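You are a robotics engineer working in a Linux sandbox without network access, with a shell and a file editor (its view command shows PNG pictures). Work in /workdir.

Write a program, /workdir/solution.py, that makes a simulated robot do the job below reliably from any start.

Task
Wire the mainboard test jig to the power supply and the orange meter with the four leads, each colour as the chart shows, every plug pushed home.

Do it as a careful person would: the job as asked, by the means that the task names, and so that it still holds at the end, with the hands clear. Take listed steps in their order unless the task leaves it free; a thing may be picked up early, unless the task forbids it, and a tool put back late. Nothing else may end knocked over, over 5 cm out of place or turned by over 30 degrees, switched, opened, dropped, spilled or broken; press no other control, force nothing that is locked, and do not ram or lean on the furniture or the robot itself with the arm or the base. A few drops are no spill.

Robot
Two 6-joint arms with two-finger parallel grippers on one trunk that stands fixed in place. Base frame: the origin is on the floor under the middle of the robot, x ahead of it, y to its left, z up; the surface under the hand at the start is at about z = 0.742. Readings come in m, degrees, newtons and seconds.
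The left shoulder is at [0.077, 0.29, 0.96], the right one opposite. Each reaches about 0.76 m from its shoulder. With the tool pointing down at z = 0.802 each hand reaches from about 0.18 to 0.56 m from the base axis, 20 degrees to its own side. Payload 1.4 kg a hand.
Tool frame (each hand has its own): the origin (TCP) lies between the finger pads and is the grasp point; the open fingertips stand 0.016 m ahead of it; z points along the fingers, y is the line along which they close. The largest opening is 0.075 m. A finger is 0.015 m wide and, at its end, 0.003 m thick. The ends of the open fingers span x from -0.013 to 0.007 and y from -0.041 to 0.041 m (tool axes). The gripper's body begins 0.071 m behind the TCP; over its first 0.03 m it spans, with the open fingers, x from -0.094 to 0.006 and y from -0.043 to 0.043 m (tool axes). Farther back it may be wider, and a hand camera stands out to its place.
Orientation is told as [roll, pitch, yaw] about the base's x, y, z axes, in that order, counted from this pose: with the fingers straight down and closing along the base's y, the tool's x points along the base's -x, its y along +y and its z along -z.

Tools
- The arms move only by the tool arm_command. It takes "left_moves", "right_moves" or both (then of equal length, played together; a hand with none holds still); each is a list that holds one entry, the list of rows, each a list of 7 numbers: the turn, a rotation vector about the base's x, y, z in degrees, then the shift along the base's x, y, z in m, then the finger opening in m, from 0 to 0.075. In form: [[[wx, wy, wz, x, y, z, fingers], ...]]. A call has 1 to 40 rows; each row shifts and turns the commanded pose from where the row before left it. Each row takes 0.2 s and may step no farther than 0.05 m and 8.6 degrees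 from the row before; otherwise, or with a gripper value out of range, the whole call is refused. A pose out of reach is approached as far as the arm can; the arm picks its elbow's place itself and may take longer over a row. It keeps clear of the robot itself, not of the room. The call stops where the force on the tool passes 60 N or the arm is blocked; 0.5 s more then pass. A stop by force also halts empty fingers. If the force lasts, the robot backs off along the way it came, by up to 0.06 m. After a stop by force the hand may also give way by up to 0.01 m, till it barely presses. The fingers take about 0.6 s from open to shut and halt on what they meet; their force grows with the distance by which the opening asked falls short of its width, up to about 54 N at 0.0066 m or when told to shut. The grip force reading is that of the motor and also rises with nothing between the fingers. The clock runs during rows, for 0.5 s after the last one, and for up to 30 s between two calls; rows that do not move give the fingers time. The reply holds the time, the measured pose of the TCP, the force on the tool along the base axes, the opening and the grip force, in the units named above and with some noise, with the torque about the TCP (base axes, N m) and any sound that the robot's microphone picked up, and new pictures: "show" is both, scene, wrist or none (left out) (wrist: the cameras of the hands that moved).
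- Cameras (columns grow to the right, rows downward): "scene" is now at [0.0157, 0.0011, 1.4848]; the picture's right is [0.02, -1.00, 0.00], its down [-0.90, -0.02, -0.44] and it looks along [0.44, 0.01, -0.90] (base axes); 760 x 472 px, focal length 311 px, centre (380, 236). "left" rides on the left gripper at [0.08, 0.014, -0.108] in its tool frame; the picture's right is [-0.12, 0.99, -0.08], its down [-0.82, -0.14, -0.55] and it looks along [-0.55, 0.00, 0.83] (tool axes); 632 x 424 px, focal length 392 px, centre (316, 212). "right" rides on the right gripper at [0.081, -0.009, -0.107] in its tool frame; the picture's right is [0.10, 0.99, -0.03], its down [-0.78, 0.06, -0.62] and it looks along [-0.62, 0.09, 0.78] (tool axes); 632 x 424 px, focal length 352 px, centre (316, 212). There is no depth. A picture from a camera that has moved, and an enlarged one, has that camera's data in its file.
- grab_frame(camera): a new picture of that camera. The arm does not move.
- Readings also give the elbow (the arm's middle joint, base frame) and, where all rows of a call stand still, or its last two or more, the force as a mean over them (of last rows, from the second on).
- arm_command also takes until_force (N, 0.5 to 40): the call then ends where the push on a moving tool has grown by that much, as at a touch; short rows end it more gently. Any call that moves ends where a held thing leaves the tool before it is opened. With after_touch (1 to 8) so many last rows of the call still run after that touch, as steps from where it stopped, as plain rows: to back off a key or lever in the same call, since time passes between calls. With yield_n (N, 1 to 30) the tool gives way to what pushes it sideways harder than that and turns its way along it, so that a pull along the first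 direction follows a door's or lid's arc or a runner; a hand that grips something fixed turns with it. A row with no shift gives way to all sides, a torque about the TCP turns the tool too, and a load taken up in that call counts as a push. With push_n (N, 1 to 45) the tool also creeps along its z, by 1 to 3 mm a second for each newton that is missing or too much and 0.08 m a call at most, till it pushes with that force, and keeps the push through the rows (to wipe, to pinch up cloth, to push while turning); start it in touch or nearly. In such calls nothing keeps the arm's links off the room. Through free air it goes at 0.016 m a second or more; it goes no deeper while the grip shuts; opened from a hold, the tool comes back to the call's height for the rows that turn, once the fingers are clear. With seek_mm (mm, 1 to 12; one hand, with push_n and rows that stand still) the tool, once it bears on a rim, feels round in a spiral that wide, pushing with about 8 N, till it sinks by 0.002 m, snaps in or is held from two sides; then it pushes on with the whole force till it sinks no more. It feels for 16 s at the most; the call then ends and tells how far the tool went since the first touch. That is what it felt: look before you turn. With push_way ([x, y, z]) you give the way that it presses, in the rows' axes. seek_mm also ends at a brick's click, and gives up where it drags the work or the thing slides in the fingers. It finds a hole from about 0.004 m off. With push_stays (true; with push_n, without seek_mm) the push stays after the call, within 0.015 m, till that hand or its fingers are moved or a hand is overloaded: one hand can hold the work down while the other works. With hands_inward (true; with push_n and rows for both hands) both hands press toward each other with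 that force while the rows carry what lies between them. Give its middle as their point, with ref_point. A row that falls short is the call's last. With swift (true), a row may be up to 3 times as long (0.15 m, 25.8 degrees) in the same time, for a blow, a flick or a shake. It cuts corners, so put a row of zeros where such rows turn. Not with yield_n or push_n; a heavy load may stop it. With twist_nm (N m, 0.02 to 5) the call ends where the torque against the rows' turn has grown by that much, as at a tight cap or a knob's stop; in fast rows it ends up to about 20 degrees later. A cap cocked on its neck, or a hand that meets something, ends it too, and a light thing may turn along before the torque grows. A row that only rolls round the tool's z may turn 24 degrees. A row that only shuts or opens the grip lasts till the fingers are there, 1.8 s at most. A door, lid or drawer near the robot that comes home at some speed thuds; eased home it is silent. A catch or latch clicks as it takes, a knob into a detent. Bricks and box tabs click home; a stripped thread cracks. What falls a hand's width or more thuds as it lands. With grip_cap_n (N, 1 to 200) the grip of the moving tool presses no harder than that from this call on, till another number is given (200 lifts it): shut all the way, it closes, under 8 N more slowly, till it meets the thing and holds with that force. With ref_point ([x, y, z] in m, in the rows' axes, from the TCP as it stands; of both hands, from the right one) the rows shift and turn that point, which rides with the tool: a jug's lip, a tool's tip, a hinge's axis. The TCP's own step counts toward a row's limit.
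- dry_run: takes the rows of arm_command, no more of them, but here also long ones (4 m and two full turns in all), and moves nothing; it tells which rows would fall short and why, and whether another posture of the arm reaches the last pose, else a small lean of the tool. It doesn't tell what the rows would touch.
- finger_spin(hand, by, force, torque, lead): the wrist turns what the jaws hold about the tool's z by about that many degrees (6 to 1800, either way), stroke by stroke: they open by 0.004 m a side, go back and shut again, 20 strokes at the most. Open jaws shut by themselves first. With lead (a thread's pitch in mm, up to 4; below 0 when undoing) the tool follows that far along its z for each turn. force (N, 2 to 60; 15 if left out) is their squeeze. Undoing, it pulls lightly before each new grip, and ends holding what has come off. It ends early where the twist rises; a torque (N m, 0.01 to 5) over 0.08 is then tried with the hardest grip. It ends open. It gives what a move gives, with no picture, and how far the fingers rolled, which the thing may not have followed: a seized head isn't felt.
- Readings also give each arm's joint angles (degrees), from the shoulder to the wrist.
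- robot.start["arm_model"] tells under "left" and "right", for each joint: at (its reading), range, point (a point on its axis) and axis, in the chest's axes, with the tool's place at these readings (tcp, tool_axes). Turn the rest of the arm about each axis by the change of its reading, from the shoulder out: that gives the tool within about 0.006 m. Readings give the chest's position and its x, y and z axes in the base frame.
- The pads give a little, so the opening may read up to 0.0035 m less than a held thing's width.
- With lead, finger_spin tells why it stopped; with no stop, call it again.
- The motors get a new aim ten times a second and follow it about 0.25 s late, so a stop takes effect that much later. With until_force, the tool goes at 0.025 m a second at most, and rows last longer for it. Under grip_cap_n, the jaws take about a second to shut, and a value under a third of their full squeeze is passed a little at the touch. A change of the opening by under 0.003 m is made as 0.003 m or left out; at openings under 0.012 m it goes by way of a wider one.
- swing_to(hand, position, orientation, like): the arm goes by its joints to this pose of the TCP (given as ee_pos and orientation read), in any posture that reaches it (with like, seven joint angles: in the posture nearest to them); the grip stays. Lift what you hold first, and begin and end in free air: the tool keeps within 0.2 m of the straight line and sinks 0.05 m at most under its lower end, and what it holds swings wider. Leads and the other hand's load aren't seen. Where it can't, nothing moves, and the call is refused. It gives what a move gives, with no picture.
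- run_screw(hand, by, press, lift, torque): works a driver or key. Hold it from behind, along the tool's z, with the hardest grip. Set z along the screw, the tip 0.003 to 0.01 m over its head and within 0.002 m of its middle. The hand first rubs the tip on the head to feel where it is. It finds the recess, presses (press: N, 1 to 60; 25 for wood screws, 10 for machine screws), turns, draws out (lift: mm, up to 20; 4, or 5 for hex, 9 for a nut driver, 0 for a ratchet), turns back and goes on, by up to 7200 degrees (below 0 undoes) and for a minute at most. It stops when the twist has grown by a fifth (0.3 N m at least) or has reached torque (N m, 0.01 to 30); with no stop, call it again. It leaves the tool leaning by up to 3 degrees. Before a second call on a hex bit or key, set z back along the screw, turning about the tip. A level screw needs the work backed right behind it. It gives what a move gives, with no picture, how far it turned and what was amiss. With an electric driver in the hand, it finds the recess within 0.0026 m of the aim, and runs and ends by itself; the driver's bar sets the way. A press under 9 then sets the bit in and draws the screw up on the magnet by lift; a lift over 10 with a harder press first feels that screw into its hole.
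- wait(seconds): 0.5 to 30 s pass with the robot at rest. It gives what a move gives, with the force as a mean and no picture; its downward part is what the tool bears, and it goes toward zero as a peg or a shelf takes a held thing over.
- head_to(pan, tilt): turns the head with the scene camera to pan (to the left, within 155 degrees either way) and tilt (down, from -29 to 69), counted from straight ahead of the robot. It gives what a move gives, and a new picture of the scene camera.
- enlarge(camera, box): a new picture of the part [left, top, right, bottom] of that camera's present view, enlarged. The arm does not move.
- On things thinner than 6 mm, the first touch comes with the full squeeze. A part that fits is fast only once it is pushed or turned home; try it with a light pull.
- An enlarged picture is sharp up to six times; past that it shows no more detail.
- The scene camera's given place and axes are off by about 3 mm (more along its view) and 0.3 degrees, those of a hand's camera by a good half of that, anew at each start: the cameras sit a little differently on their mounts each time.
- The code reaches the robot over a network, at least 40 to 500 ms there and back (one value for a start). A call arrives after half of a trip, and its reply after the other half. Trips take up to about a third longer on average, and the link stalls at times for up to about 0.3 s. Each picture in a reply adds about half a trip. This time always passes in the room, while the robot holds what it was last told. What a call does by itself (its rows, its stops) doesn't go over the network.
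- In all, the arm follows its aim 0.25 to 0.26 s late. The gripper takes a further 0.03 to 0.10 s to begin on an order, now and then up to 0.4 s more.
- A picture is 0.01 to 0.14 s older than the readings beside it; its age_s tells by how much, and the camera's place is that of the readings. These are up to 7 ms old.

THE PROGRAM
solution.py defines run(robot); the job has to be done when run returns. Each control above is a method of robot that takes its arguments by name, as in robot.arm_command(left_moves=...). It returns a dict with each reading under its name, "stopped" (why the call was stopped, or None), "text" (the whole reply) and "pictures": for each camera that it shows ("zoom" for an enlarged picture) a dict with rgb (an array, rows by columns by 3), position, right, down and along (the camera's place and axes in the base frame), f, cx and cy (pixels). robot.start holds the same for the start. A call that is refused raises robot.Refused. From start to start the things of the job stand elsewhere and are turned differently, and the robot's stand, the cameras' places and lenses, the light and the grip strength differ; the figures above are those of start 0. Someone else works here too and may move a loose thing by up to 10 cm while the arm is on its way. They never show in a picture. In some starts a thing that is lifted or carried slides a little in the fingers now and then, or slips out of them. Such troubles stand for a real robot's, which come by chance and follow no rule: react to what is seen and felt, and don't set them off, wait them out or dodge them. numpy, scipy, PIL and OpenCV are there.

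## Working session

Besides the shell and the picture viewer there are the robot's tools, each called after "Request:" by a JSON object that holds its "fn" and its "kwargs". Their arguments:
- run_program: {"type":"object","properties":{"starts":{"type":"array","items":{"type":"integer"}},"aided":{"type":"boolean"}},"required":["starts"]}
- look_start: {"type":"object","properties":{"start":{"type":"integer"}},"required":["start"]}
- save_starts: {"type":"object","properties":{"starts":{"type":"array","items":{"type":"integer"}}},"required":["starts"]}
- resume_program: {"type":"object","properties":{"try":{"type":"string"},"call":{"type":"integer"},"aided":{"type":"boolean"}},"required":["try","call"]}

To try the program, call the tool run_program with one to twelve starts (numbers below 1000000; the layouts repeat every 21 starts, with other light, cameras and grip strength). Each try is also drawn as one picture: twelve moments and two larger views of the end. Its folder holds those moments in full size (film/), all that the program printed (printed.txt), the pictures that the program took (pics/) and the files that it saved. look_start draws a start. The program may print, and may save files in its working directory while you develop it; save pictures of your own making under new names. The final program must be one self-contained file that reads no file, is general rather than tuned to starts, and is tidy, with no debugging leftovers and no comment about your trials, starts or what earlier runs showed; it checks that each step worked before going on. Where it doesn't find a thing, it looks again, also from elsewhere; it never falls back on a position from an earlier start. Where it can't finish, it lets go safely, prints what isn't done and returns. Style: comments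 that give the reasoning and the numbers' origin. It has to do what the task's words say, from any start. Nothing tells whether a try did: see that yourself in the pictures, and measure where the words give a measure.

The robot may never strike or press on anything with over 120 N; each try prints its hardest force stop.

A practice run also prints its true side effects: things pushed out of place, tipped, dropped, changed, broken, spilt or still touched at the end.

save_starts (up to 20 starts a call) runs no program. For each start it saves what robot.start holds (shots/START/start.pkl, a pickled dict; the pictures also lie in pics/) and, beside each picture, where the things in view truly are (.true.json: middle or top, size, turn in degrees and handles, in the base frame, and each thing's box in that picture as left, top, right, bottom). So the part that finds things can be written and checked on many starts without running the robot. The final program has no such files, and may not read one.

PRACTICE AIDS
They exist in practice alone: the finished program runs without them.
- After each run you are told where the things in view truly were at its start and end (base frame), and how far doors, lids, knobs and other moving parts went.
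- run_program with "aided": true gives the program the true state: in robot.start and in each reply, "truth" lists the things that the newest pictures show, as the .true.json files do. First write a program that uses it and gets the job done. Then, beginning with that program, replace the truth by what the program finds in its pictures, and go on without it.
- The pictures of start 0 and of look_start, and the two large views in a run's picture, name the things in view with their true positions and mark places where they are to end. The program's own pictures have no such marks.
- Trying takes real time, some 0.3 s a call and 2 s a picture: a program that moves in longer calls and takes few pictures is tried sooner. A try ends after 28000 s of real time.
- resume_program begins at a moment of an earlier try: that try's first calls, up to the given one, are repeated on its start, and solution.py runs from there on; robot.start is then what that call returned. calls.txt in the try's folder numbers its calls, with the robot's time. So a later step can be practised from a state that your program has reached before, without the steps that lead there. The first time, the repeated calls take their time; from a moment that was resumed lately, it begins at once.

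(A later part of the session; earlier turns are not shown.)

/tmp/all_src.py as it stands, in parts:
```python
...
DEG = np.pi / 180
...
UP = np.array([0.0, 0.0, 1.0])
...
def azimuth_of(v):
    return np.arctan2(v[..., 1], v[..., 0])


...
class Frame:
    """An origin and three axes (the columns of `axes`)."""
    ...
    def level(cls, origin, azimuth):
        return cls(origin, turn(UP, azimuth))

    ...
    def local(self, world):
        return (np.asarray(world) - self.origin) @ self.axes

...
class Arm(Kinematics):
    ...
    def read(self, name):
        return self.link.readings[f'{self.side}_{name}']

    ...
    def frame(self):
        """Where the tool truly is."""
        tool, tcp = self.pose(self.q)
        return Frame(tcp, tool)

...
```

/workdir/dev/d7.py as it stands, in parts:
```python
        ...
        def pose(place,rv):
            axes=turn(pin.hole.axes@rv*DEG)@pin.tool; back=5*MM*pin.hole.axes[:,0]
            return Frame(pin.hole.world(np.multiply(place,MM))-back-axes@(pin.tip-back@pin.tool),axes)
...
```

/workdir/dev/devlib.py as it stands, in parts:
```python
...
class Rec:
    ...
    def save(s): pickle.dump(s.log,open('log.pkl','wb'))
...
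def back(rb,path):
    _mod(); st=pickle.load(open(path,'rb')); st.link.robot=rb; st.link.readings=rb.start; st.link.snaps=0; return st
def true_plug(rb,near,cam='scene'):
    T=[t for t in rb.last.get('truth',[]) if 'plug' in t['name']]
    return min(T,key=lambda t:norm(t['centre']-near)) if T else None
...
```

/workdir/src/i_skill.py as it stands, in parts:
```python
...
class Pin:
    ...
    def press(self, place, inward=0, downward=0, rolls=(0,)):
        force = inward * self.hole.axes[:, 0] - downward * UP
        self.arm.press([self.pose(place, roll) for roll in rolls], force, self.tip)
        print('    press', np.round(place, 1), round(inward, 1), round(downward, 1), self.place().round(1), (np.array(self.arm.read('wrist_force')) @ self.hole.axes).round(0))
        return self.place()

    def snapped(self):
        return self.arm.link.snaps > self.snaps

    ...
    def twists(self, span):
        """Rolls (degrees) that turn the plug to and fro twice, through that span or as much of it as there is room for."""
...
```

```bash
cd /workdir && cat src/f_plan.py src/g_calib.py src/h_hold.py; cat dev/devlib.py dev/d6.py dev/d7.py; cat mk.sh
```

```text
# ---------------------------------------------------------------- keeping clear

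FINGERTIPS = 16 * MM * UP        # in the tool's frame


def hand_shape(opening):
    """Spheres (tool frame) that cover the gripper, measured from its outline in pictures.

    Their radii include a margin that grows away from the fingertips, as the effect of a wrong lean does."""
    depths = np.array([16, 10, 3, -4, -12, -20, -28, -36, -43, -50]) * MM
    heels = np.interp(-depths, np.array([-16, 33.5, 43.5, 49]) * MM, np.array([-5.5, -54.5, -74.5, -94]) * MM)
    thicknesses = np.interp(-depths, np.array([-16, 3, 20, 35, 50]) * MM, np.array([3, 7, 13, 20, 28]) * MM)
    spheres = [(x, side * (opening / 2 + thickness), z, 0)
               for z, heel, thickness in zip(depths, heels, thicknesses)
               for x in np.linspace(heel, 6 * MM, 2 + int(-heel / 0.016)) for side in (-1, 1)]
    spheres += zip(*grid(np.linspace(-0.094, 0.006, 4), np.linspace(-0.045, 0.045, 4), [-0.055, -0.085], [0]))
    spheres += [(-0.044, 0, z, 0.028) for z in (-0.11, -0.14)]                          # motors
    spheres += [(0.02, 0, -0.122, 0.002), (0.055, 0, -0.122, 0.002), (0.087, 0, -0.12, 0.008)]    # camera and stalk
    spheres = np.array(spheres)
    return spheres[:, :3], spheres[:, 3] + 0.06 * norm(spheres[:, :3] - FINGERTIPS)


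def bulk(arm):
    """Boxes round an arm as it stands, for the other arm to keep clear of."""
    joints, axes, tool, tcp = arm.chain(arm.q)
    boxes = [Box(Frame(tcp, tool), [-0.09, -0.04, -0.05], [0.01, 0.04, 0.016]),         # fingers
             Box(Frame(tcp, tool), [-0.1, -0.05, -0.18], [0.01, 0.05, -0.05]),          # gripper
             Box(Frame(tcp, tool), [0, -0.025, -0.135], [0.105, 0.025, -0.1])]          # camera
    for start, end, top in zip(joints[1:4], joints[2:5], (0.05, 0.05, 0.115)):      # a motor stands up on the wrist
        along = unit(end - start)
        link = Frame(start, np.transpose([along, axes[1], np.cross(along, axes[1])]))
        boxes.append(Box(link, [-0.05] * 3, [norm(end - start) + 0.05, 0.05, top]))
    return boxes


class Pilot:
    """Finds and takes ways for one arm that touch nothing."""

    def __init__(self, arm, other_arm, bench):
        self.arm, self.other_arm, self.bench = arm, other_arm, bench
        self.random = np.random.default_rng(0)
        self.colour = None          # of the lead that is being worked on
        self.hold = None            # the tool's frame within the plug's, while the fingers are shut on that lead

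    def obstacles(self):
        frame, foot = self.bench.frame, self.arm.foot
        plugs = [Box(Frame.level(plug.middle, plug.azimuth), [-0.02, -0.006, -0.006], [0.015, 0.006, 0.006])
                 for plug in self.bench.plugs if plug.score and plug.colour != self.colour]
        return self.bench.devices() + plugs + bulk(self.other_arm) + [
            Box(frame, [-2, -2, -1], [2, 2, 0]),                    # bench top
            Box(frame, [-2, 0.165, 0], [2, 2, 2]),                  # back wall
            Box(frame, [-2, -2, 0], [-0.6, 2, 2]),                  # side wall with the door and its lever
            Box(frame, [-2, -0.02, 0.56], [2, 2, 2]),               # shelves
            Box(self.bench.chart.frame, [-0.215, 0, -0.1], [0.215, 0.35, 0.005]),
            Box(BASE, BASE_PLATE.low, BASE_PLATE.high + 0.018),     # with the gap that the robot keeps from itself
            Box(BASE, [-0.2, -0.07, 0], [0.02, 0.07, 2]),           # mast and head
            Box(Frame.level(foot, 0), [-0.06, -0.06, -0.2], [0.07, 0.06, 0.05])]        # own shoulder

    def spheres(self, q, opening):
        """For each row of joint angles, the centres of spheres that cover the hand, a held pin and the forearm."""
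        centres, radii = hand_shape(opening)
        if self.hold:
            centres = np.vstack([centres, self.hold.local([PLUG_LENGTH / 2 + PIN_LENGTH, 0, 0])])
            radii = np.r_[radii, 2 * MM]
        tool, tcp = self.arm.pose(q)
        joints, axes, _, _ = self.arm.chain(q)
        motor = joints[:, 4] - 0.065 * axes[:, 4]       # it stands out along the wrist's yaw axis
        limb = np.stack([*np.linspace(joints[:, 2], joints[:, 3], 6), joints[:, 4], motor], 1)
        return np.concatenate([tcp[:, None] + centres @ np.swapaxes(tool, 1, 2), limb], 1), np.r_[radii, [0.05] * 8]

    def clearance(self, q, opening):
        """The gap between the arm and the obstacles. If a held lead's other end is in, its slack counts as a gap too."""
        centres, radii = self.spheres(q, opening)
        gaps = [(box.distance(centres) - radii).min(1) for box in self.obstacles()]
        if self.hold:
            gaps.append(self.bench.slack(self.colour, self.arm.pose(q)[1]))
        return np.min(gaps, axis=0)

    def room(self, q, opening):
        """Like `clearance`, but -1 for poses within 3 degrees of a joint's limit."""
        room, reached = np.full(len(q), -1.0), self.arm.slack(q) > 3 * DEG
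        if reached.any():
            room[reached] = self.clearance(q[reached], opening)
        return room

    def altitude(self, q):
        """The height of the arm's lowest point over the bench."""
        centres, radii = self.spheres(q, self.arm.opening)
        return (centres[..., 2] - radii).min(1) - self.bench.height

    def leg(self, start, end):
        """Joint angles on which the TCP goes straight while the tool turns as the joints would turn it."""
        _, _, tool, tcp = self.arm.chain(np.linspace(start, end, 3 + int(np.abs(end - start).max() / (4 * DEG))))
        return self.arm.angles(tool, np.linspace(tcp[0], tcp[-1], len(tcp)))[1:]

    def go(self, goal, margin=0.02):
        """Go straight if that is free, else by way of a point that is sought ever farther from the middle."""
        arm, start = self.arm, self.arm.q
        ends = np.array([start, goal])
        margin = min(margin, self.clearance(ends, arm.opening).min() - 2 * MM)
        floor = min(ARCH_HEIGHT, *self.altitude(ends)) - 0.02
        for spread in np.linspace(0, 1, 150):
            middle = arm.chain(ends).tcp.mean(0) + spread * self.random.normal([0, 0, 0.1], [0.12, 0.12, 0.06])
            via = arm.angles(arm.chain(ends.mean(0) + spread * self.random.normal(0, 0.4, 6)).tool, middle)
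            path = np.vstack([self.leg(start, via), self.leg(via, goal)])
            if (np.abs(np.diff(path, axis=0)).max() < 12 * DEG and
                    arm.slack(path).min() > min(0, arm.slack(start) - DEG) and
                    self.altitude(path).min() > floor and self.clearance(path, arm.opening).min() > margin):
                return arm.move(path)
        raise Failed(f'no free way was found for the {arm.side} arm')

    def raised(self, q):
        """The pose straight over q that is above the arches of the leads, or as near to that as there is room."""
        tool, tcp = self.arm.pose(q)
        rises = np.linspace(0, max(ARCH_HEIGHT - self.altitude(q[None])[0], 0), 10)
        poses = self.arm.solve(tool, tcp + np.outer(rises, UP))
        room = self.room(poses, self.arm.opening)
        return poses[np.argmin(np.r_[room[1:] > np.clip(room[0] - 2 * MM, 0, 0.01), False])]

    def hop(self, goal):
        """Go up, over and down: a cable that is met from above gives way, but one met from the side is dragged along."""
        for pose in (self.raised(self.arm.q), self.raised(goal)):
            if min(np.abs(pose - self.arm.q).max(), np.abs(pose - goal).max()) > 2 * DEG:
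                self.go(pose)
        self.go(goal)


# ---------------------------------------------------------------- calibration

def calibrate_mount(arm):
    """Shift the hand camera's place so that it sees the open fingertips, dark against the wall, where they are."""
    tool = arm.frame()
    # A tip's rounded end lies 1.6 mm outside the pad's face.
    tips = tool.world([[5 * MM, side * (arm.read('grip_width') / 2 + 1.6 * MM), 16 * MM] for side in (-1, 1)])
    rays = []
    for tip in tips:
        view = arm.look(tip, 1200)[-1]
        grey = cv2.GaussianBlur(cv2.cvtColor(view.rgb, cv2.COLOR_RGB2GRAY), (0, 0), 1)
        per_mm = view.focal * MM / norm(tip - view.frame.origin)
        near = pixels_of(np.ones_like(grey))
        near = near[norm(near - view.pixel(tip)) < 8 * per_mm]
        shades = grey[near[:, 1], near[:, 0]]
        finger = near[shades <= (np.percentile(shades, 1) + np.median(shades)) / 2]
        from_end = finger @ unit(view.pixel(tip - MM * tool.axes[:, 0]) - view.pixel(tip))
        rays.append(view.ray(finger[from_end < from_end.min() + 1.2 * per_mm].mean(0)))
    shift = least_squares(lambda x: np.cross((tips - view.frame.origin) / MM - x, rays).ravel(), np.zeros(3)).x * MM
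    print('mount', shift @ tool.axes * 1e3)
    if norm(shift) < 12 * MM:       # more than that is no mounting error but something dark behind the fingers
        arm.mount = Frame(arm.mount.origin + shift @ tool.axes, arm.mount.axes)


def features(views, patch):
    """SIFT features of a flat surface seen square on: their places, angles and descriptors."""
    grey = cv2.cvtColor(rectify(views, patch), cv2.COLOR_RGB2GRAY)
    keys, descriptors = cv2.SIFT_create(contrastThreshold=0.02).detectAndCompute(grey, None)
    return patch.world(np.reshape([key.pt for key in keys], (-1, 2))), [key.angle * DEG for key in keys], descriptors


def match(view, patch, reference):
    """Pixels of `view` that show the reference features of a patch, and those features' places."""
    margin = np.array([-0.04, 0.04])        # an uncalibrated hand camera is off by up to this much
    low, high = patch.frame.local(patch.world([[0, patch.shape[0]], [patch.shape[1], 0]]))
    points, angles, descriptors = features([view], Patch(patch.frame, [low[0], high[0]] + margin,
                                                         [low[1], high[1]] + margin, patch.pitch))
    places, known_angles, known = reference
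    if min(len(points), len(places)) > 10:
        pairs = [(a.queryIdx, a.trainIdx) for a, b in cv2.BFMatcher().knnMatch(descriptors, known, 2)
                 if a.distance < 0.85 * b.distance and
                 abs(wrapped(angles[a.queryIdx] - known_angles[a.trainIdx])) < 25 * DEG]
        if len(pairs) > 10:
            seen, meant = np.transpose(pairs)
            _, agree = cv2.findHomography(patch.pixel(points[seen]), patch.pixel(places[meant]), cv2.RANSAC, 3)
            agree = agree[:, 0] > 0
            if agree.sum() > 10:
                return view.pixel(points[seen[agree]]), places[meant[agree]]
    return np.zeros((0, 2)), np.zeros((0, 3))


def viewpoints(pilot, count=14):
    """Poses, as unlike each other as can be found, from which the hand camera has the jig or the meter in view."""
    arm, bench, random = pilot.arm, pilot.bench, pilot.random
    sockets = [bench.sockets[name].panel for name in SOCKET_NAMES[3:]]
    targets = random.choice([panel.world([0, 0.06, 0]) for panel in sockets], 4000)
    pitch, yaw, roll = random.uniform([110, -30, -100], [210, 30, 100], (len(targets), 3)).T * DEG
    tool = arm.chain(np.c_[azimuth_of(targets - arm.foot), pitch, np.zeros((len(targets), 2)), yaw, roll]).tool
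    # The fingers fill the picture's lower half, so the target is put 25 degrees off the tool's axis.
    sight = arm.mount.origin + np.outer(random.uniform(0.2, 0.28, len(targets)), turn([0, 1, 0], -25 * DEG) @ UP)
    q = arm.solve(tool, targets - apply(tool, sight))
    q = q[pilot.room(q, arm.WIDEST) > 0.035]
    chosen = [arm.PARK]
    for _ in range(count):
        chosen.append(q[norm(q[:, None] - chosen).min(1).argmax()])
    return sorted(chosen[1:], key=lambda pose: pose[5])


def calibrate(pilots, bench):
    """Fit both arms' errors and the bench's height so that all cameras agree on the flat, printed surfaces."""
    scale, meter = bench.scale, bench.sockets['meter COM'].panel
    surfaces = [Patch(bench.plane(scale * JIG_HEIGHT), (-0.135, 0.135), (-0.028, 0.014), 0.5 * MM),
                Patch(meter, (-0.035, 0.035), (-0.012, 0.118), 0.5 * MM),
                Patch(bench.plane(scale * 35 * MM), (-0.105, 0.105), (0.03, 0.1), 0.5 * MM),     # the mainboard
                bench.chart]
    views = bench.photograph(np.vstack([patch.points()[::20, ::20].reshape(-1, 3) for patch in surfaces]))
    references = [features(views, patch) for patch in surfaces]
    shots = []
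    for index, pilot in enumerate(pilots):
        for goal in viewpoints(pilot):
            pilot.go(goal, margin=0.035)
            view = pilot.arm.look()[0]
            pixels, places = zip(*[match(view, *surface) for surface in zip(surfaces, references)])
            surface = np.repeat(range(len(surfaces)), [len(found) for found in pixels])
            shots.append((index, pilot.arm.q, view, np.vstack(pixels), np.vstack(places), surface))
        pilot.go(pilot.arm.PARK, margin=0.035)
    fit_errors([pilot.arm for pilot in pilots], bench, shots)


def fit_errors(arms, bench, shots):
    """Each feature lies on its ray from the scene camera. The unknowns are the arms' errors and how far along the rays the
    surfaces lie: all of them together, each of the meter, the mainboard and the chart, and the chart's two slopes."""
    spread = np.r_[ERROR_SPREAD, ERROR_SPREAD, 0.012, 0.003, 0.003, 0.02, 0.02, 0.05]

    def unpack(x):
        x = x * spread
        return ERROR_MEAN + x[:-6].reshape(2, -1), x[-6:]

    def misses(x):
        errors, (stretch, *own, sideways, upward) = unpack(x)
        poses = [arm.pose(np.array([shot[1] for shot in shots]), error) for arm, error in zip(arms, errors)]
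        result = []
        for i, (index, _, view, pixels, places, surface) in enumerate(shots):
            slopes = (surface == 3) * (bench.chart.frame.local(places)[:, :2] @ [sideways, upward] - 0.2 * upward)
            places = places + (places - bench.eye) * (stretch + np.r_[0, own][surface] + slopes)[:, None]
            view.frame = Frame(poses[index][1][i], poses[index][0][i]) @ arms[index].mount
            result.append(view.pixel(places) - pixels)
        return np.vstack(result)

    # The model holds to about a pixel, so a picture counts as 10 such measurements at most.
    share = np.concatenate([np.full(len(shot[3]), 10 / (len(shot[3]) + 20)) for shot in shots])
    x = np.zeros(len(spread))
    for tolerance in (50, 8, 3):
        weights = np.sqrt(share / (1 + (norm(misses(x)) / tolerance) ** 2))[:, None]
        x = least_squares(lambda x: np.r_[(weights * misses(x)).ravel(), x], x, method='lm', ftol=1e-4).x
    errors, (stretch, *rest) = unpack(x)
    print('cal', np.median(norm(misses(x))), stretch, np.array(rest), np.round(x, 1))
    for arm, error in zip(arms, errors):
        arm.error = error
    bench.height += stretch * (bench.height - bench.eye[2])


# ---------------------------------------------------------------- ways of holding and inserting a plug

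JAW_GAP = 26 * MM           # the opening round a 12 mm plug: more than the arm errs by, and little room is taken
HOVER = 0.06                # the height from which the hand comes straight down, and to which it lifts

# `pin` is the frame of a plug that is home: its origin is the body's middle, and x points into the socket.
Insertion = namedtuple('Insertion', 'cost pilot hold pin')


def hold_at(lean, camera_ahead, back, thickness):
    """The tool's frame within that of a thing that lies on the bench (x toward its pin, z up).

    The fingers lean toward the pin, and their tips rest on the bench, `back` behind the thing's middle."""
    axes = turn([0, 1, 0], -lean) @ np.diag([1.0, -1, -1] if camera_ahead else [-1.0, 1, -1])
    tips = np.array([[-12.5, 0, 16], [0, 0, 16], [6, 0, 16]]) * MM @ axes.T      # heel, middle and toe of a fingertip
    return Frame([-back - tips[1, 0], 0, -tips[:, 2].min() - thickness / 2], axes)


def insertions(pilot, name, toward):
    """For each hold with which this arm can bring a plug home in the socket, the best roll about the pin.

    `toward` is the direction in which the cable will leave."""
    arm, bench, panel = pilot.arm, pilot.bench, pilot.bench.sockets[name].panel
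    # Leaning farther, the gripper's heel (29 degrees) or its camera (50) would meet the bench at the pick.
    leans = [(lean, True) for lean in range(29, -8, -6)] + [(lean, False) for lean in range(50, -1, -10)]
    rolls = np.arange(-180, 180, 4) * DEG
    pins = panel.axes @ turn(UP, rolls) @ np.transpose([[0, 0, -1], [-1, 0, 0], [0, 1, 0]])
    home = panel.world(bench.scale * PLUG_LENGTH / 2 * UP)
    spare = np.array([6, 6, 10, 20, 20, 12]) * DEG      # by this much the joints are aimed farther for the push
    options = []
    for lean, camera_ahead in leans:
        hold = hold_at(lean * DEG, camera_ahead, (4 if 'supply' in name else 1) * MM, bench.scale * PLUG_WIDTH)
        poses = [arm.solve(pins @ hold.axes, home + pins @ (hold.origin - [out, 0, 0]))
                 for out in (0, PIN_LENGTH + 12 * MM)]
        room = np.min([pilot.room(q, PLUG_WIDTH + 3 * MM) for q in poses], axis=0)
        # Wanted are room, a straight wrist, range to spare, and that the cable falls away from the hand.
        cost = (np.maximum(8 * MM - room, 0) / (6 * MM)) ** 2 + poses[0][:, 4] ** 2
        cost += (np.minimum(arm.slack(poses[0], spare), 0) / (8 * DEG)) ** 2
        if 'supply' in name:        # the camera should face the panel, and the other hand should reach the case
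            cost += 0.5 * rolls ** 2 + 1.5 * camera_ahead + 0.7 * (norm(home - pilot.other_arm.foot) > 0.7)
        else:
            cost += 0.4 * (1 - pins @ hold.axes[:, 2] @ toward)
        best = cost.argmin()
        if room[best] > -10 * MM:
            options.append(Insertion(cost[best], pilot, hold, Frame(home, pins[best])))
    return options


def can_take(pilot, hold, middles, azimuths):
    """Which of these lying plugs the hand can come down on with that hold."""
    axes = turn(UP, azimuths)
    poses = [pilot.arm.solve(axes @ hold.axes, middles + axes @ hold.origin + height * UP) for height in (6 * MM, HOVER)]
    return np.min([pilot.room(q, JAW_GAP) for q in poses], axis=0) > 0



import pickle,time,sys,types
np.set_printoptions(precision=4,suppress=True,linewidth=250,legacy='1.25')
class Rec:
    def __init__(s,robot): s.r=robot; s.log=[('start',{},s.strip(robot.start))]; s.Refused=robot.Refused; s.start=robot.start; s.last=robot.start; s.base=0
    def strip(s,r):
        r=dict(r); r['pictures']={c:{k:v for k,v in p.items() if k!='rgb'} for c,p in r.get('pictures',{}).items()}; return r
    def __getattr__(s,n):
        if n.startswith('__'): raise AttributeError(n)
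        def f(**k):
            r=getattr(s.r,n)(**k); s.log.append((n,k,s.strip(r))); s.last=r
            if r.get('heard') or r.get('stopped'): print('  [%d] heard'%(len(s.log)-1+s.base),r.get('heard'),'stopped',r.get('stopped'))
            if 'out of reach' in r.get('text',''): print([l for l in r['text'].split(chr(10)) if 'reach' in l])
            return r
        return f
    def save(s): pickle.dump(s.log,open('log.pkl','wb'))
def _mod():
    m=types.ModuleType('solmod'); m.__dict__.update(globals()); m.__name__='solmod'; sys.modules['solmod']=m
    for v in list(globals().values()):
        if isinstance(v,type) and v.__module__==__name__: v.__module__='solmod'
    Link.__getstate__=lambda s:{'x':0}
def keep(rb,name,state):
    _mod(); pickle.dump(state,open(name+'.pkl','wb')); print('KEPT',name,'at call',len(rb.log)-1+rb.base,'t',round(rb.last.get('time',0)),'cpu',round(time.process_time()))
def back(rb,path):
    _mod(); st=pickle.load(open(path,'rb')); st.link.robot=rb; st.link.readings=rb.start; st.link.snaps=0; return st
def true_plug(rb,near,cam='scene'):
    T=[t for t in rb.last.get('truth',[]) if 'plug' in t['name']]
    return min(T,key=lambda t:norm(t['centre']-near)) if T else None
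def plug_of(b,col,i): return sorted([p for p in b.plugs if p.colour==col],key=lambda p:b.frame.local(p.middle)[0])[i]
def tp(rb,near,cam='scene'):
    r=rb.grab_frame(camera=cam); t=true_plug(rb,near)
    return t
RESUME=('/workdir/runs/034_start5/s4.pkl',345)
STEPS=6
def run(robot):
    global dangle
    rb=Rec(robot); d0=dangle; snaps=[0]
    def dangle(pilot,spot):
        d0(pilot,spot); r=rb.head_to(pan=0,tilt=45); im=r['pictures']['scene']['rgb']
        cv2.imwrite('hang_%d_%d.jpg'%(sum(job.tries.values()),snaps[0]%4),np.uint8(im)[...,::-1]); snaps[0]+=1
    try:
        if RESUME: job=back(rb,RESUME[0]); rb.base=RESUME[1]; job.short=[]; job.pilots[0].other_arm=job.pilots[1].arm; job.pilots[1].other_arm=job.pilots[0].arm
        else:
            job=Job(rb); job.prepare(); job.survey(); keep(rb,'s0',job)
        for i in range(STEPS):
            if not job.open_sockets(): break
            job.step(); keep(rb,'s%d'%sum(job.tries.values()),job)
        print('OPEN',job.open_sockets())
    except Exception:
        import traceback; print(traceback.format_exc()[-900:])
    finally:
        rb.save(); print(' '*3000)
RESUME=('/workdir/runs/034_start5/s4.pkl',345)
def run(robot):
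    rb=Rec(robot)
    try:
        job=back(rb,RESUME[0]); rb.base=RESUME[1]; job.short=[]; job.pilots[0].other_arm=job.pilots[1].arm; job.pilots[1].other_arm=job.pilots[0].arm
        name='supply -'; b=job.bench; S0=[]
        def truth(tag):
            r=rb.grab_frame(camera='left'); t=true_plug(rb,pin.arm.frame().origin); s=[x for x in r['truth'] if 'supply' in x['name']][0]
            F=Frame.level(s['centre'],s['yaw']*DEG)
            if not S0: S0.append(F)
            ax=pin.arm.frame().axes@(pin.hole.axes[:,0]@pin.tool)
            print('TRUE',tag,'plug',(F.local(t['centre'])*1e3).round(1),'yaw',t['yaw']-s['yaw'],'tilt',t.get('tilt'),'slide',(S0[0].local(s['centre'])*1e3).round(1),s['yaw'],'hand az %.1f el %.1f'%(azimuth_of(ax)/DEG,ax[2]/DEG),'snap',pin.snapped())
        if not hasattr(job,'pin'):
            for k in range(3):
                T=min([t for t in job.tasks(name) if not t.insertion or t.insertion.pilot.arm.side=='left'],key=lambda t:t.cost); I=T.insertion
                if I: break
                job.work_on(T._replace(options=[o for o in T.options if o.pilot.arm.side=='left'])); job.clear_away(); job.survey()
            pilot=I.pilot
            pick(pilot,T.plug,I.hold,PLUG_READS); pin=Pin(I,sight_socket(I,name)); pin.line_up()
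            truth('start')
            for lane in (0,2.2,-2.2):
                if pin.sweep(lane): break
                pin.press([-15,*pin.place()[1:]])
            job.pin=pin; keep(rb,'m',job)
        pin=job.pin; pin.snaps=0; truth('mouth')
        def pose(place,rv):
            axes=turn(pin.hole.axes@rv*DEG)@pin.tool; back=5*MM*pin.hole.axes[:,0]
            return Frame(pin.hole.world(np.multiply(place,MM))-back-axes@(pin.tip-back@pin.tool),axes)
        place=pin.place()
        for k,F in enumerate((3,3,3,4,4,4,5,5,5,6,6,6,7,8)):
            t=np.arange(1,13)/12*2*np.pi; d=heading(k*np.pi/2)[:2]
            rv=np.c_[8*np.sin(2*t),np.outer(5*np.sin(t),d[::-1])]
            pin.arm.press([pose(place,r) for r in rv],F*pin.hole.axes[:,0]-2*UP,pin.tip); place=pin.place()
            print('  ',F,place.round(1),(np.array(pin.arm.read('wrist_force'))@pin.hole.axes).round(0),end=' '); truth('yp'[k%2])
            if pin.snapped() or place[0]>45: break
    except Exception:
        import traceback; print(traceback.format_exc()[-900:])
    finally:
        rb.save(); print(' '*3000)
cd /workdir; cat src/*.py dev/devlib.py dev/$1.py > solution.py; python3 -m pyflakes solution.py 2>/dev/null | head
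```

```bash
cd /workdir && cat > dev/d9.py <<'EOF'
RESUME=('/workdir/runs/042_start5/m.pkl',420)
TW=20; RATIO=1.0
def run(robot):
    rb=Rec(robot)
    try:
        job=back(rb,RESUME[0]); rb.base=RESUME[1]
        b=job.bench; S0=[]; pin=job.pin; pin.snaps=0
        def truth(tag):
            r=rb.grab_frame(camera=pin.arm.side); t=true_plug(rb,pin.arm.frame().origin); s=[x for x in r['truth'] if 'supply' in x['name']][0]
            F=Frame.level(s['centre'],s['yaw']*DEG)
            if not S0: S0.append(F)
            ax=pin.arm.frame().axes@(pin.hole.axes[:,0]@pin.tool)
            print('TRUE',tag,'plug',(F.local(t['centre'])*1e3).round(1),'yaw',round(t['yaw']-s['yaw'],1),'tilt',t.get('tilt'),'slide',(S0[0].local(s['centre'])*1e3).round(1),s['yaw'],s.get('tilt'),'hand az %.1f el %.1f'%(azimuth_of(ax)/DEG,ax[2]/DEG),'snap',pin.snapped())
        truth('mouth'); print(pin.arm.side, pin.hole.axes.round(2), pin.twists(40)[:14])
        place=pin.place()
        ends=[0,TW,-TW,0]; rolls=np.concatenate([np.linspace(a, c, 2 + abs(c - a) // 7)[1:] for a, c in zip(ends, ends[1:])])
        for k,F in enumerate((3,3,4,4,5,5,6,6,7,7,8,8,9,9,10,10,11,12,13,14,16,18)):
            pin.arm.press([pin.pose(place,r) for r in rolls],F*pin.hole.axes[:,0]-RATIO*F*UP,pin.tip); place=pin.place()
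            print('  ',F,place.round(1),(np.array(pin.arm.read('wrist_force'))@pin.hole.axes).round(0),end=' '); truth('')
            if pin.snapped() or place[0]>45: break
    except Exception:
        import traceback; print(traceback.format_exc()[-900:])
    finally:
        rb.save(); print(' '*3000)
EOF
bash mk.sh d9
```

```text
(no output)
```

Request:
{"fn": "resume_program", "kwargs": {"try": "042_start5", "call": 420, "aided": true}}

```text
start 5: the program ran to its end; ended at 850 s after 45 calls; force stops 0; side effects: rig black lead b is still touched; picture: runs/044_start5/film.png
truly, at the start (base frame, m): red patch lead middle [0.395, 0.059, 0.75]; red banana plug middle [0.406, 0.292, 0.751], turned 3.0 degrees; red banana plug middle [0.399, -0.17, 0.755], turned 15.0 degrees; yellow patch lead middle [0.399, -0.018, 0.75]; yellow banana plug middle [0.393, 0.209, 0.751], turned 15.0 degrees; yellow banana plug middle [0.404, -0.249, 0.751], turned 2.0 degrees; black patch lead middle [0.387, 0.134, 0.749]; black banana plug middle [0.34, 0.364, 0.751], turned 10.0 degrees; black banana plug middle [0.435, -0.096, 0.751], turned 13.0 degrees; blue patch lead middle [0.4, -0.094, 0.749]; blue banana plug middle [0.372, 0.137, 0.751], turned -1.0 degrees; blue banana plug middle [0.441, -0.324, 0.751], turned 2.0 degrees; small power supply middle [0.536, 0.316, 0.806], turned -73.0 degrees; orange meter middle [0.537, -0.218, 0.763], turned -92.0 degrees
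truly, at the end (base frame, m): red patch lead middle [0.371, 0.215, 0.793]; red banana plug middle [0.507, 0.171, 0.78], turned 42.0 degrees; red banana plug middle [0.337, 0.373, 0.751], turned 77.0 degrees; yellow patch lead middle [0.385, -0.063, 0.776]; yellow banana plug middle [0.352, -0.254, 0.751], turned -166.0 degrees; yellow banana plug middle [0.5, -0.024, 0.78], turned -63.0 degrees; black patch lead middle [0.441, 0.165, 0.779]; black banana plug middle [0.505, 0.115, 0.781], turned 71.0 degrees; black banana plug middle [0.457, 0.327, 0.777], turned -60.0 degrees; blue patch lead middle [0.398, -0.059, 0.774]; blue banana plug middle [0.292, -0.241, 0.751], turned 81.0 degrees; blue banana plug middle [0.502, 0.032, 0.78], turned -123.0 degrees; small power supply middle [0.536, 0.316, 0.806], turned -73.0 degrees
```

```bash
cd /workdir; cat runs/044_start5/printed.txt | cut -c1-260 | head -40
```

```text
TRUE mouth plug [-34.  -80.6 -29. ] yaw -6.0 tilt 89 slide [0. 0. 0.] -73.0 0 hand az 16.0 el 0.2 snap False
left [[ 0.96  0.28  0.04]
 [ 0.28 -0.95 -0.13]
 [-0.    0.14 -0.99]] [  6.6667  13.3333  20.      13.3333   6.6667   0.      -6.6667 -13.3333 -20.     -13.3333  -6.6667   0.       6.6667  13.3333]
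   3 [ 8.   0.1 -0.8] [-4.  0. -3.] TRUE  plug [-34.  -80.6 -28. ] yaw -9.0 tilt 89 slide [0. 0. 0.] -73.0 0 hand az 16.2 el -0.5 snap False
   3 [ 8.   0.  -0.9] [-5. -1. -3.] TRUE  plug [-34.  -80.6 -29. ] yaw -6.0 tilt 89 slide [0. 0. 0.] -73.0 0 hand az 16.4 el -0.1 snap False
   4 [ 8.4 -0.3 -1. ] [-7. -1. -4.] TRUE  plug [-33.8 -79.6 -29. ] yaw -7.0 tilt 89 slide [0. 0. 0.] -73.0 0 hand az 15.9 el -0.2 snap False
   4 [ 8.2 -0.  -0.9] [-6. -1. -7.] TRUE  plug [-34.  -80.6 -29. ] yaw -8.0 tilt 89 slide [0. 0. 0.] -73.0 0 hand az 15.9 el -0.4 snap False
   5 [ 8.5  0.2 -0.9] [-5. -1. -4.] TRUE  plug [-33.8 -79.6 -29. ] yaw -5.0 tilt 90 slide [0. 0. 0.] -73.0 0 hand az 16.0 el -0.0 snap False
   5 [ 8.9 -0.4 -0.8] [-9. -0. -7.] TRUE  plug [-33.8 -79.6 -29. ] yaw -6.0 tilt 89 slide [0. 0. 0.] -73.0 0 hand az 16.1 el -0.2 snap False
   6 [ 9.3 -1.  -0.5] [ -7.   1. -10.] TRUE  plug [-33.8 -79.6 -29. ] yaw -7.0 tilt 89 slide [0. 0. 0.] -73.0 0 hand az 16.2 el -0.5 snap False
   6 [11.7 -0.8 -1.1] [-1.  1.  1.] TRUE  plug [-33.8 -76.4 -29. ] yaw -4.0 tilt 90 slide [0. 0. 0.] -73.0 0 hand az 16.2 el -0.1 snap False
   7 [12.8 -1.  -1. ] [-7. -0. -6.] TRUE  plug [-33.5 -75.5 -29. ] yaw -4.0 tilt 90 slide [0. 0. 0.] -73.0 0 hand az 16.5 el -0.2 snap False
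   7 [13.1 -1.  -1.1] [-4. -0. -4.] TRUE  plug [-33.5 -75.5 -29. ] yaw -4.0 tilt 90 slide [0. 0. 0.] -73.0 0 hand az 16.2 el -0.2 snap False
   8 [13.7 -1.2 -0.6] [-9.  0. -8.] TRUE  plug [-33.5 -75.5 -29. ] yaw -4.0 tilt 90 slide [0. 0. 0.] -73.0 0 hand az 16.1 el -0.3 snap False
   8 [13.9 -1.2 -0.5] [-10.  -0.  -7.] TRUE  plug [-33.2 -74.5 -29. ] yaw -3.0 tilt 90 slide [0. 0. 0.] -73.0 0 hand az 16.2 el -0.2 snap False
   9 [14.2 -1.5 -0.1] [-14.  -1. -13.] TRUE  plug [-33.2 -74.5 -29. ] yaw -3.0 tilt 90 slide [0. 0. 0.] -73.0 0 hand az 16.1 el -0.3 snap False
   9 [14.3 -1.5 -0.2] [-11.   1. -11.] TRUE  plug [-33.2 -74.5 -29. ] yaw -1.0 tilt 90 slide [0. 0. 0.] -73.0 0 hand az 16.1 el -0.2 snap False
   10 [14.6 -1.6  0.1] [-14.  -0. -13.] TRUE  plug [-33.2 -74.5 -29. ] yaw -1.0 tilt 90 slide [0. 0. 0.] -73.0 0 hand az 16.4 el -0.3 snap False
   10 [14.7 -1.6  0.3] [-14.   0. -13.] TRUE  plug [-33.9 -73.3 -29. ] yaw 2.0 tilt 90 slide [0. 0. 0.] -73.0 0 hand az 16.3 el -0.2 snap False
   11 [14.9 -1.9  0.5] [-13.   0. -14.] TRUE  plug [-33.9 -73.3 -29. ] yaw 1.0 tilt 90 slide [0. 0. 0.] -73.0 0 hand az 16.4 el -0.4 snap False
   12 [15. -2.  1.] [-18.   1. -17.] TRUE  plug [-33.9 -73.3 -29. ] yaw 5.0 tilt 91 slide [0. 0. 0.] -73.0 0 hand az 16.3 el -0.4 snap False
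   13 [15.  -1.7  1.3] [-18.  -0. -17.] TRUE  plug [-33.  -73.6 -29. ] yaw 7.0 tilt 91 slide [0. 0. 0.] -73.0 0 hand az 16.5 el -0.5 snap False
   14 [15.  -2.   2.1] [-18.   0. -20.] TRUE  plug [-33.  -73.6 -29. ] yaw 13.0 tilt 92 slide [0. 0. 0.] -73.0 0 hand az 16.9 el -0.6 snap False
   16 [15.5 -2.   2.6] [-19.   1. -22.] TRUE  plug [-32.7 -72.6 -29. ] yaw 15.0 tilt 92 slide [0. 0. 0.] -73.0 0 hand az 17.2 el -0.7 snap False
   18 [16.1 -1.9  3. ] [-19.   0. -26.] TRUE  plug [-33.6 -72.3 -29. ] yaw 13.0 tilt 92 slide [0. 0. 0.] -73.0 0 hand az 17.4 el -0.8 snap False
                                                                                                                                                                                                                                                                    
```

```bash
cd /workdir && ls runs/044_start5/pics | tail -4; ls runs/044_start5/film; cat mont.py
```

```text
515_left.json
515_left.png
517_left.json
517_left.png
00_664s.png
01_664s.png
02_699s.png
03_699s.png
04_736s.png
05_736s.png
06_777s.png
07_777s.png
08_819s.png
09_819s.png
10_850s.png
11_850s.png
import sys,cv2,numpy as np
def mont(files,out,cols=2,w=760,h=472):
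    ims=[]
    for f in files:
        im=cv2.imread(f) if isinstance(f,str) else f
        s=min(w/im.shape[1],h/im.shape[0])
        if s!=1: im=cv2.resize(im,None,fx=s,fy=s,interpolation=cv2.INTER_AREA if s<1 else cv2.INTER_CUBIC)
        c=np.zeros((h,w,3),np.uint8); c[:im.shape[0],:im.shape[1]]=im[:h,:w]
        if isinstance(f,str): cv2.putText(c,f.split('/')[-1][:-4],(3,12),0,0.45,(255,0,255),1)
        ims.append(c)
    while len(ims)%cols: ims.append(np.zeros((h,w,3),np.uint8))
    cv2.imwrite(out,np.vstack([np.hstack(ims[i:i+cols]) for i in range(0,len(ims),cols)]))
if __name__=='__main__':
    cols,w,h=map(int,sys.argv[1].split(','))
    mont(sys.argv[2:],'view/a.png',cols,w,h)
```

View /workdir/runs/044_start5/film.png

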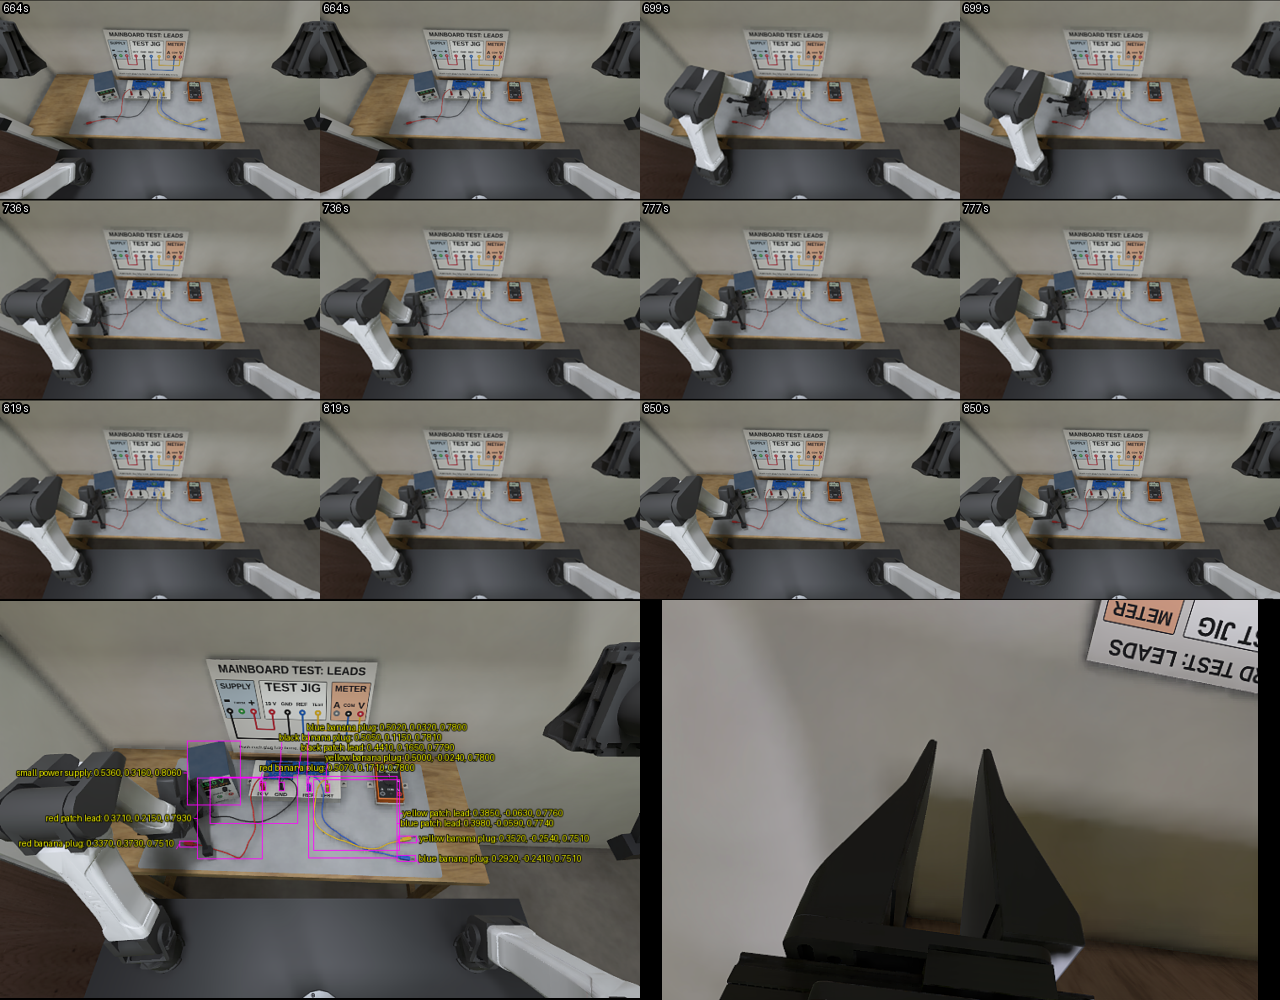

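```bash
cd /workdir && ls runs/044_start5/pics/*.png | head -30 | tr '\n' ' '; python3 - <<'EOF'
import cv2,glob,numpy as np
fs=sorted(glob.glob('runs/044_start5/pics/*_left.png'))
print(len(fs))
sel=[fs[-23],fs[-12],fs[-6],fs[-1]]
ims=[cv2.resize(cv2.imread(f)[20:300,150:500],None,fx=2,fy=2,interpolation=cv2.INTER_CUBIC) for f in sel]
cv2.imwrite('view/a.png',np.vstack([np.hstack(ims[:2]),np.hstack(ims[2:])]))
EOF
```

```text
runs/044_start5/pics/471_left.png runs/044_start5/pics/474_left.png runs/044_start5/pics/476_left.png runs/044_start5/pics/478_left.png runs/044_start5/pics/480_left.png runs/044_start5/pics/482_left.png runs/044_start5/pics/484_left.png runs/044_start5/pics/486_left.png runs/044_start5/pics/488_left.png runs/044_start5/pics/490_left.png runs/044_start5/pics/492_left.png runs/044_start5/pics/494_left.png runs/044_start5/pics/496_left.png runs/044_start5/pics/499_left.png runs/044_start5/pics/501_left.png runs/044_start5/pics/503_left.png runs/044_start5/pics/505_left.png runs/044_start5/pics/507_left.png runs/044_start5/pics/509_left.png runs/044_start5/pics/511_left.png runs/044_start5/pics/513_left.png runs/044_start5/pics/515_left.png runs/044_start5/pics/517_left.png 23
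```

View /workdir/view/a.png

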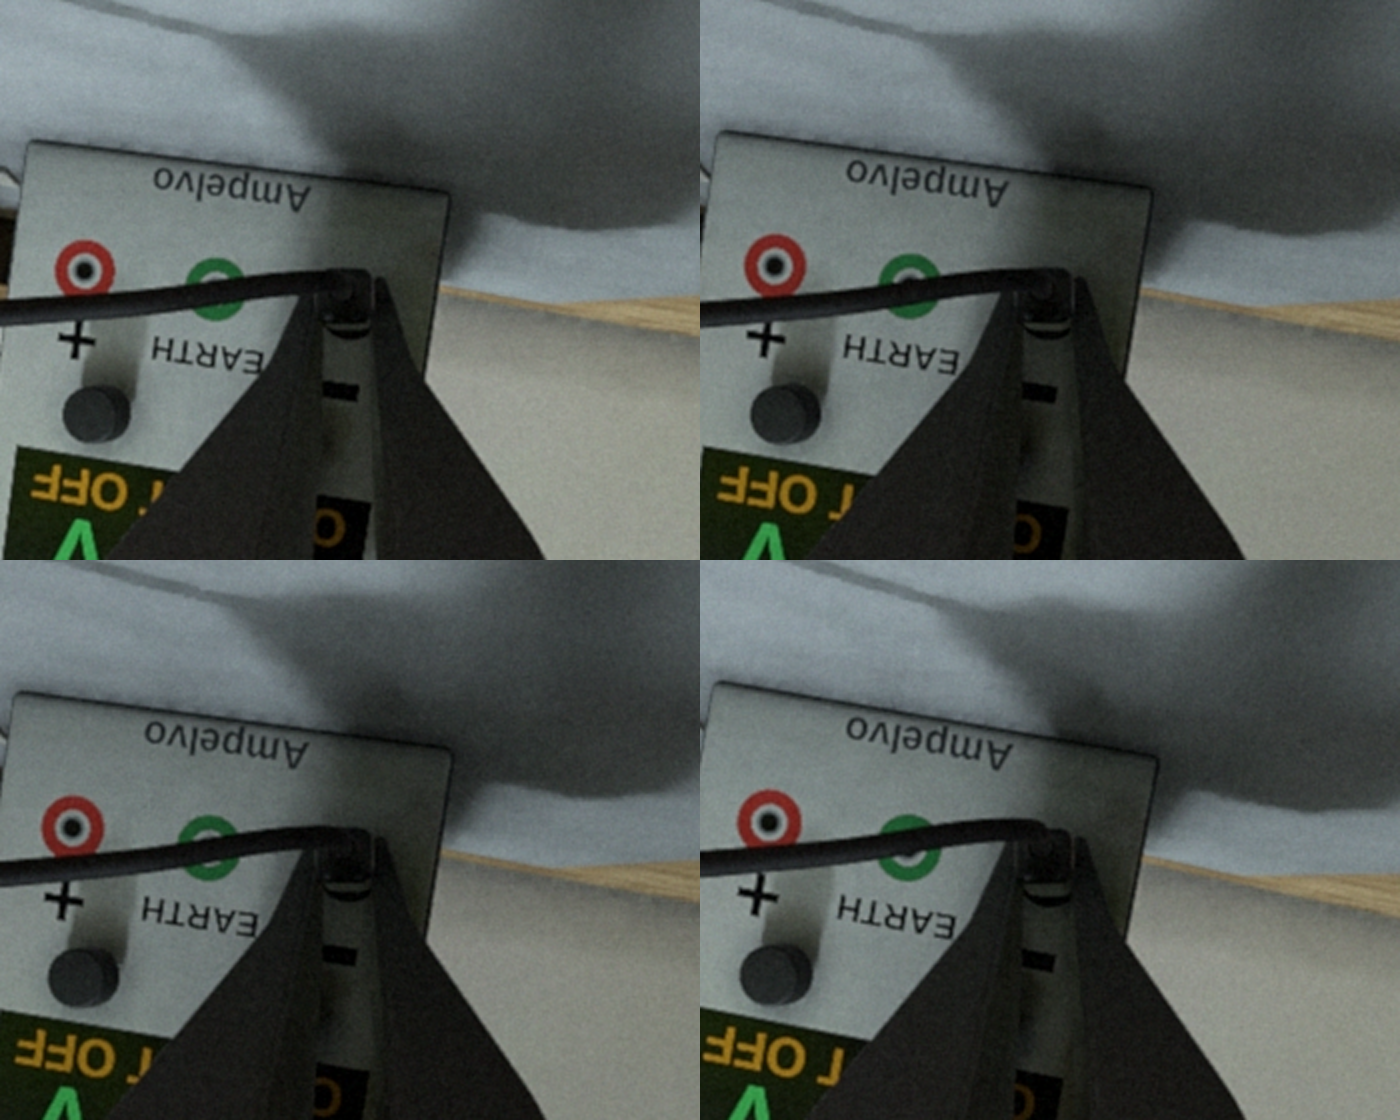

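```bash
cd /workdir && grep -v "^ *$" runs/040_start5/printed.txt | grep TRUE | cut -c1-220 | tail -24; echo; grep TRUE runs/042_start5/printed.txt | cut -c1-220 | tail -16; echo; ls runs | tail -14
```

```text
TRUE start plug [  32.8 -108.3  -21. ] yaw 175.0 tilt 89 slide [0. 0. 0.] -73.0 snap False
TRUE mouth plug [ 34.  -80.4 -29. ] yaw 176.0 tilt 89 slide [0. 0. 0.] -73.0 snap False
TRUE 3 plug [ 33.3 -79.2 -29. ] yaw 176.0 tilt 89 slide [0. 0. 0.] -73.0 snap False
TRUE 3 plug [ 33.3 -79.2 -29. ] yaw 175.0 tilt 89 slide [0. 0. 0.] -73.0 snap False
TRUE 4 plug [ 33.2 -76.  -29. ] yaw 178.0 tilt 90 slide [0. 0. 0.] -73.0 snap False
TRUE 4 plug [ 33.5 -75.1 -29. ] yaw 176.0 tilt 89 slide [0. 0. 0.] -73.0 snap False
TRUE 5 plug [ 33.5 -75.1 -28. ] yaw 176.0 tilt 89 slide [0. 0. 0.] -73.0 snap False
TRUE 5 plug [ 33.8 -74.1 -29. ] yaw 177.0 tilt 89 slide [0. 0. 0.] -73.0 snap False
TRUE 6 plug [ 33.1 -72.9 -29. ] yaw 176.0 tilt 89 slide [0. 0. 0.] -73.0 snap False
TRUE 6 plug [ 33.1 -69.7 -29. ] yaw 178.0 tilt 90 slide [0. 0. 0.] -73.0 snap True

TRUE start plug [ -34.7 -103.4  -19. ] yaw -4.0 tilt 90 slide [0. 0. 0.] -73.0 hand az 15.9 el 0.2 snap False
TRUE mouth plug [-34.  -80.6 -29. ] yaw -6.0 tilt 89 slide [0. 0. 0.] -73.0 hand az 16.0 el 0.2 snap False
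   3 [ 8.7  0.5 -1.2] [-9. -0. -4.] TRUE y plug [-34.  -80.6 -29. ] yaw -8.0 tilt 89 slide [0. 0. 0.] -73.0 hand az 16.1 el -0.3 snap False
   3 [ 8.4 -0.1 -1. ] [-5. -0. -6.] TRUE p plug [-34.  -80.6 -28. ] yaw -9.0 tilt 89 slide [0. 0. 0.] -73.0 hand az 16.1 el -0.5 snap False
   3 [ 8.9  0.4 -1. ] [-8. -1. -7.] TRUE y plug [-33.8 -79.6 -29. ] yaw -9.0 tilt 89 slide [0. 0. 0.] -73.0 hand az 15.8 el -0.5 snap False
   4 [ 9.6 -0.2 -0.9] [-8. -0. -7.] TRUE p plug [-33.8 -79.6 -29. ] yaw -8.0 tilt 89 slide [0. 0. 0.] -73.0 hand az 16.1 el -0.3 snap False
   4 [11.7 -0.5 -1.9] [-3. -0.  1.] TRUE y plug [-34.1 -77.4 -28. ] yaw -7.0 tilt 89 slide [0. 0. 0.] -73.0 hand az 16.4 el -0.2 snap False
   4 [11.5 -1.8 -1.4] [4. 0. 5.] TRUE p plug [-33.5 -76.8 -29. ] yaw 1.0 tilt 90 slide [-1.2 -0.7  0. ] -74.0 hand az 16.2 el -0.8 snap False
   5 [13.1 -2.  -1.3] [-6. -1.  1.] TRUE y plug [-33.2 -75.8 -29. ] yaw 3.0 tilt 90 slide [-1.2 -0.7  0. ] -74.0 hand az 16.0 el -0.4 snap False
   5 [14.  -2.4 -1.4] [-12.  -1.  -7.] TRUE p plug [-33.2 -75.8 -29. ] yaw -7.0 tilt 89 slide [-1.2 -0.7  0. ] -74.0 hand az 16.1 el -0.4 snap False
   5 [14.2 -2.2 -1.2] [-10.  -1.  -6.] TRUE y plug [-33.9 -74.6 -29. ] yaw -5.0 tilt 89 slide [-1.2 -0.7  0. ] -74.0 hand az 15.9 el -0.6 snap False
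   6 [14.6 -4.  -0.7] [-1. -0.  2.] TRUE p plug [-32.9 -74.8 -29. ] yaw 9.0 tilt 91 slide [-2.2 -0.4  0. ] -74.0 hand az 16.3 el -0.9 snap False
   6 [14.7 -3.5 -0.2] [-10.  -0.  -6.] TRUE y plug [-32.9 -74.8 -29. ] yaw 11.0 tilt 92 slide [-2.2 -0.4  0. ] -74.0 hand az 15.9 el -0.5 snap False
   6 [15.7 -3.6 -1.6] [-19.  -2. -10.] TRUE p plug [-33.9 -74.6 -28. ] yaw -9.0 tilt 89 slide [-2.2 -0.4  0. ] -74.0 hand az 16.2 el -0.3 snap False
   7 [16.1 -3.8 -1.8] [-15.  -1.  -7.] TRUE y plug [-33.9 -74.6 -29. ] yaw -6.0 tilt 89 slide [-2.2 -0.4  0. ] -74.0 hand az 16.0 el -0.4 snap False
   8 [16.5 -5.5 -0.7] [-4. -2. -1.] TRUE p plug [-32.6 -75.1 -29. ] yaw 10.0 tilt 91 slide [-3.2 -0.1  0. ] -75.0 hand az 16.5 el -1.0 snap False

032_start5
032_start7
033_start5
034_start5
035_start5
036_start5
037_start5
038_start5
039_start5
040_start5
041_start5
042_start5
043_start5
044_start5
```

```bash
cd /workdir && python3 ins.py runs/041_start5 | cut -c1-900 | head -60
```

```text
== runs/041_start5
supply + red [-0.32 -0.19] None
  stage left 0.82 0 [-0.3165 -0.187  -0.3604 -0.1498] 106 76
   g10.5 <s5@383> supply + red [-0.36 -0.14] ('left', 0.8, ([-0.64,  0.  ,  0.77]))
   g10.5 r0.9[-0.3 -4.6 -1.6]  steady [ 0.035 -0.007  0.   ] [ 47.  73.  31.  -5. -11.  20.]
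  hold 12.81187668985811 [ -2.    0.4 -18.9] [-2.4, -2.9, 16.8]
      |t -4 -2 1 3 5 6 8 8 8 |s(1) 7.8 7.9 7.9 8.4 8.2 9.3 10.3 |p(-0.5,-1.2) 11 12 12 13 16 17 18 19 20 21 22 24 26 28 30 34 |uF-1/14 30
  held [  0.4   0.3 -18.1] [0.9, 2.6, 13.1]
Clearing away: no free way was found for the right arm.
 <s6@459> supply - black [-0.25 -0.14] ('left', 0.9, ([-0.64,  0.  ,  0.77]))
   g10.3 r0.62[-0.2 -1.7 -1.1]  steady [ 0.03 -0.01  0.  ] [49. 75. 24. -1. -3. 21.]
  hold 12.361918699175048 [  0.5   0.3 -18.4] [-1.6, -2.1, 15.9]
      |t -4 -1 -0 2 4 4 4 |s(2) 4.4 4.3 4.5 4.1 4.3 5.0 6.2 7.5 |p(-0.4,-0.6) 7 7 7 7 8 11 12 14 16 18 20 22 24 26 28 30 32 34 36 38 39 |uF4/11 37 |t 37 |p(7.1,-2.5) 36 36 37 37 37 38 39 41 42 43 45 47 49 52 54 56 59 61 63 |uF8/17 58 |t 56 |p(6.9,-4.4) 55 55 55 56 
  held [ 12.2  -6.9 -18.2] [4.5, 1.0, 13.1]
 <s7@586> meter V yellow [ 0.33 -0.15] ('right', 0.3, ([0.87, 0.  , 0.48]))
   g10.3 r0.86[-0. -0.7 -0.8]      |t -4 -2 1 2 2 2 |s(-0) 1.8 2.2 2.7 2.5 2.8 3.9 5.4 |p(0.3,-1.0) 8 11 13 14 14 16 19 |uF7/9 16
 <s8@641> meter COM blue [ 0.32 -0.2 ] ('right', 0.9, ([0.87, 0.  , 0.48]))
   g10.3 r0.67[-3.6 19.1 1.7] r0.63[-0.1 -0.8 -0.4]      |t -4 -2 0 2 3 4 4 |s(-0) 3.9 4.2 4.4 4.6 5.1 6.1 7.3 |p(0.0,-1.5) 10 13 15 16 16 17 19 23 |uF13/10 19
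 <s9@698> OPEN []
```

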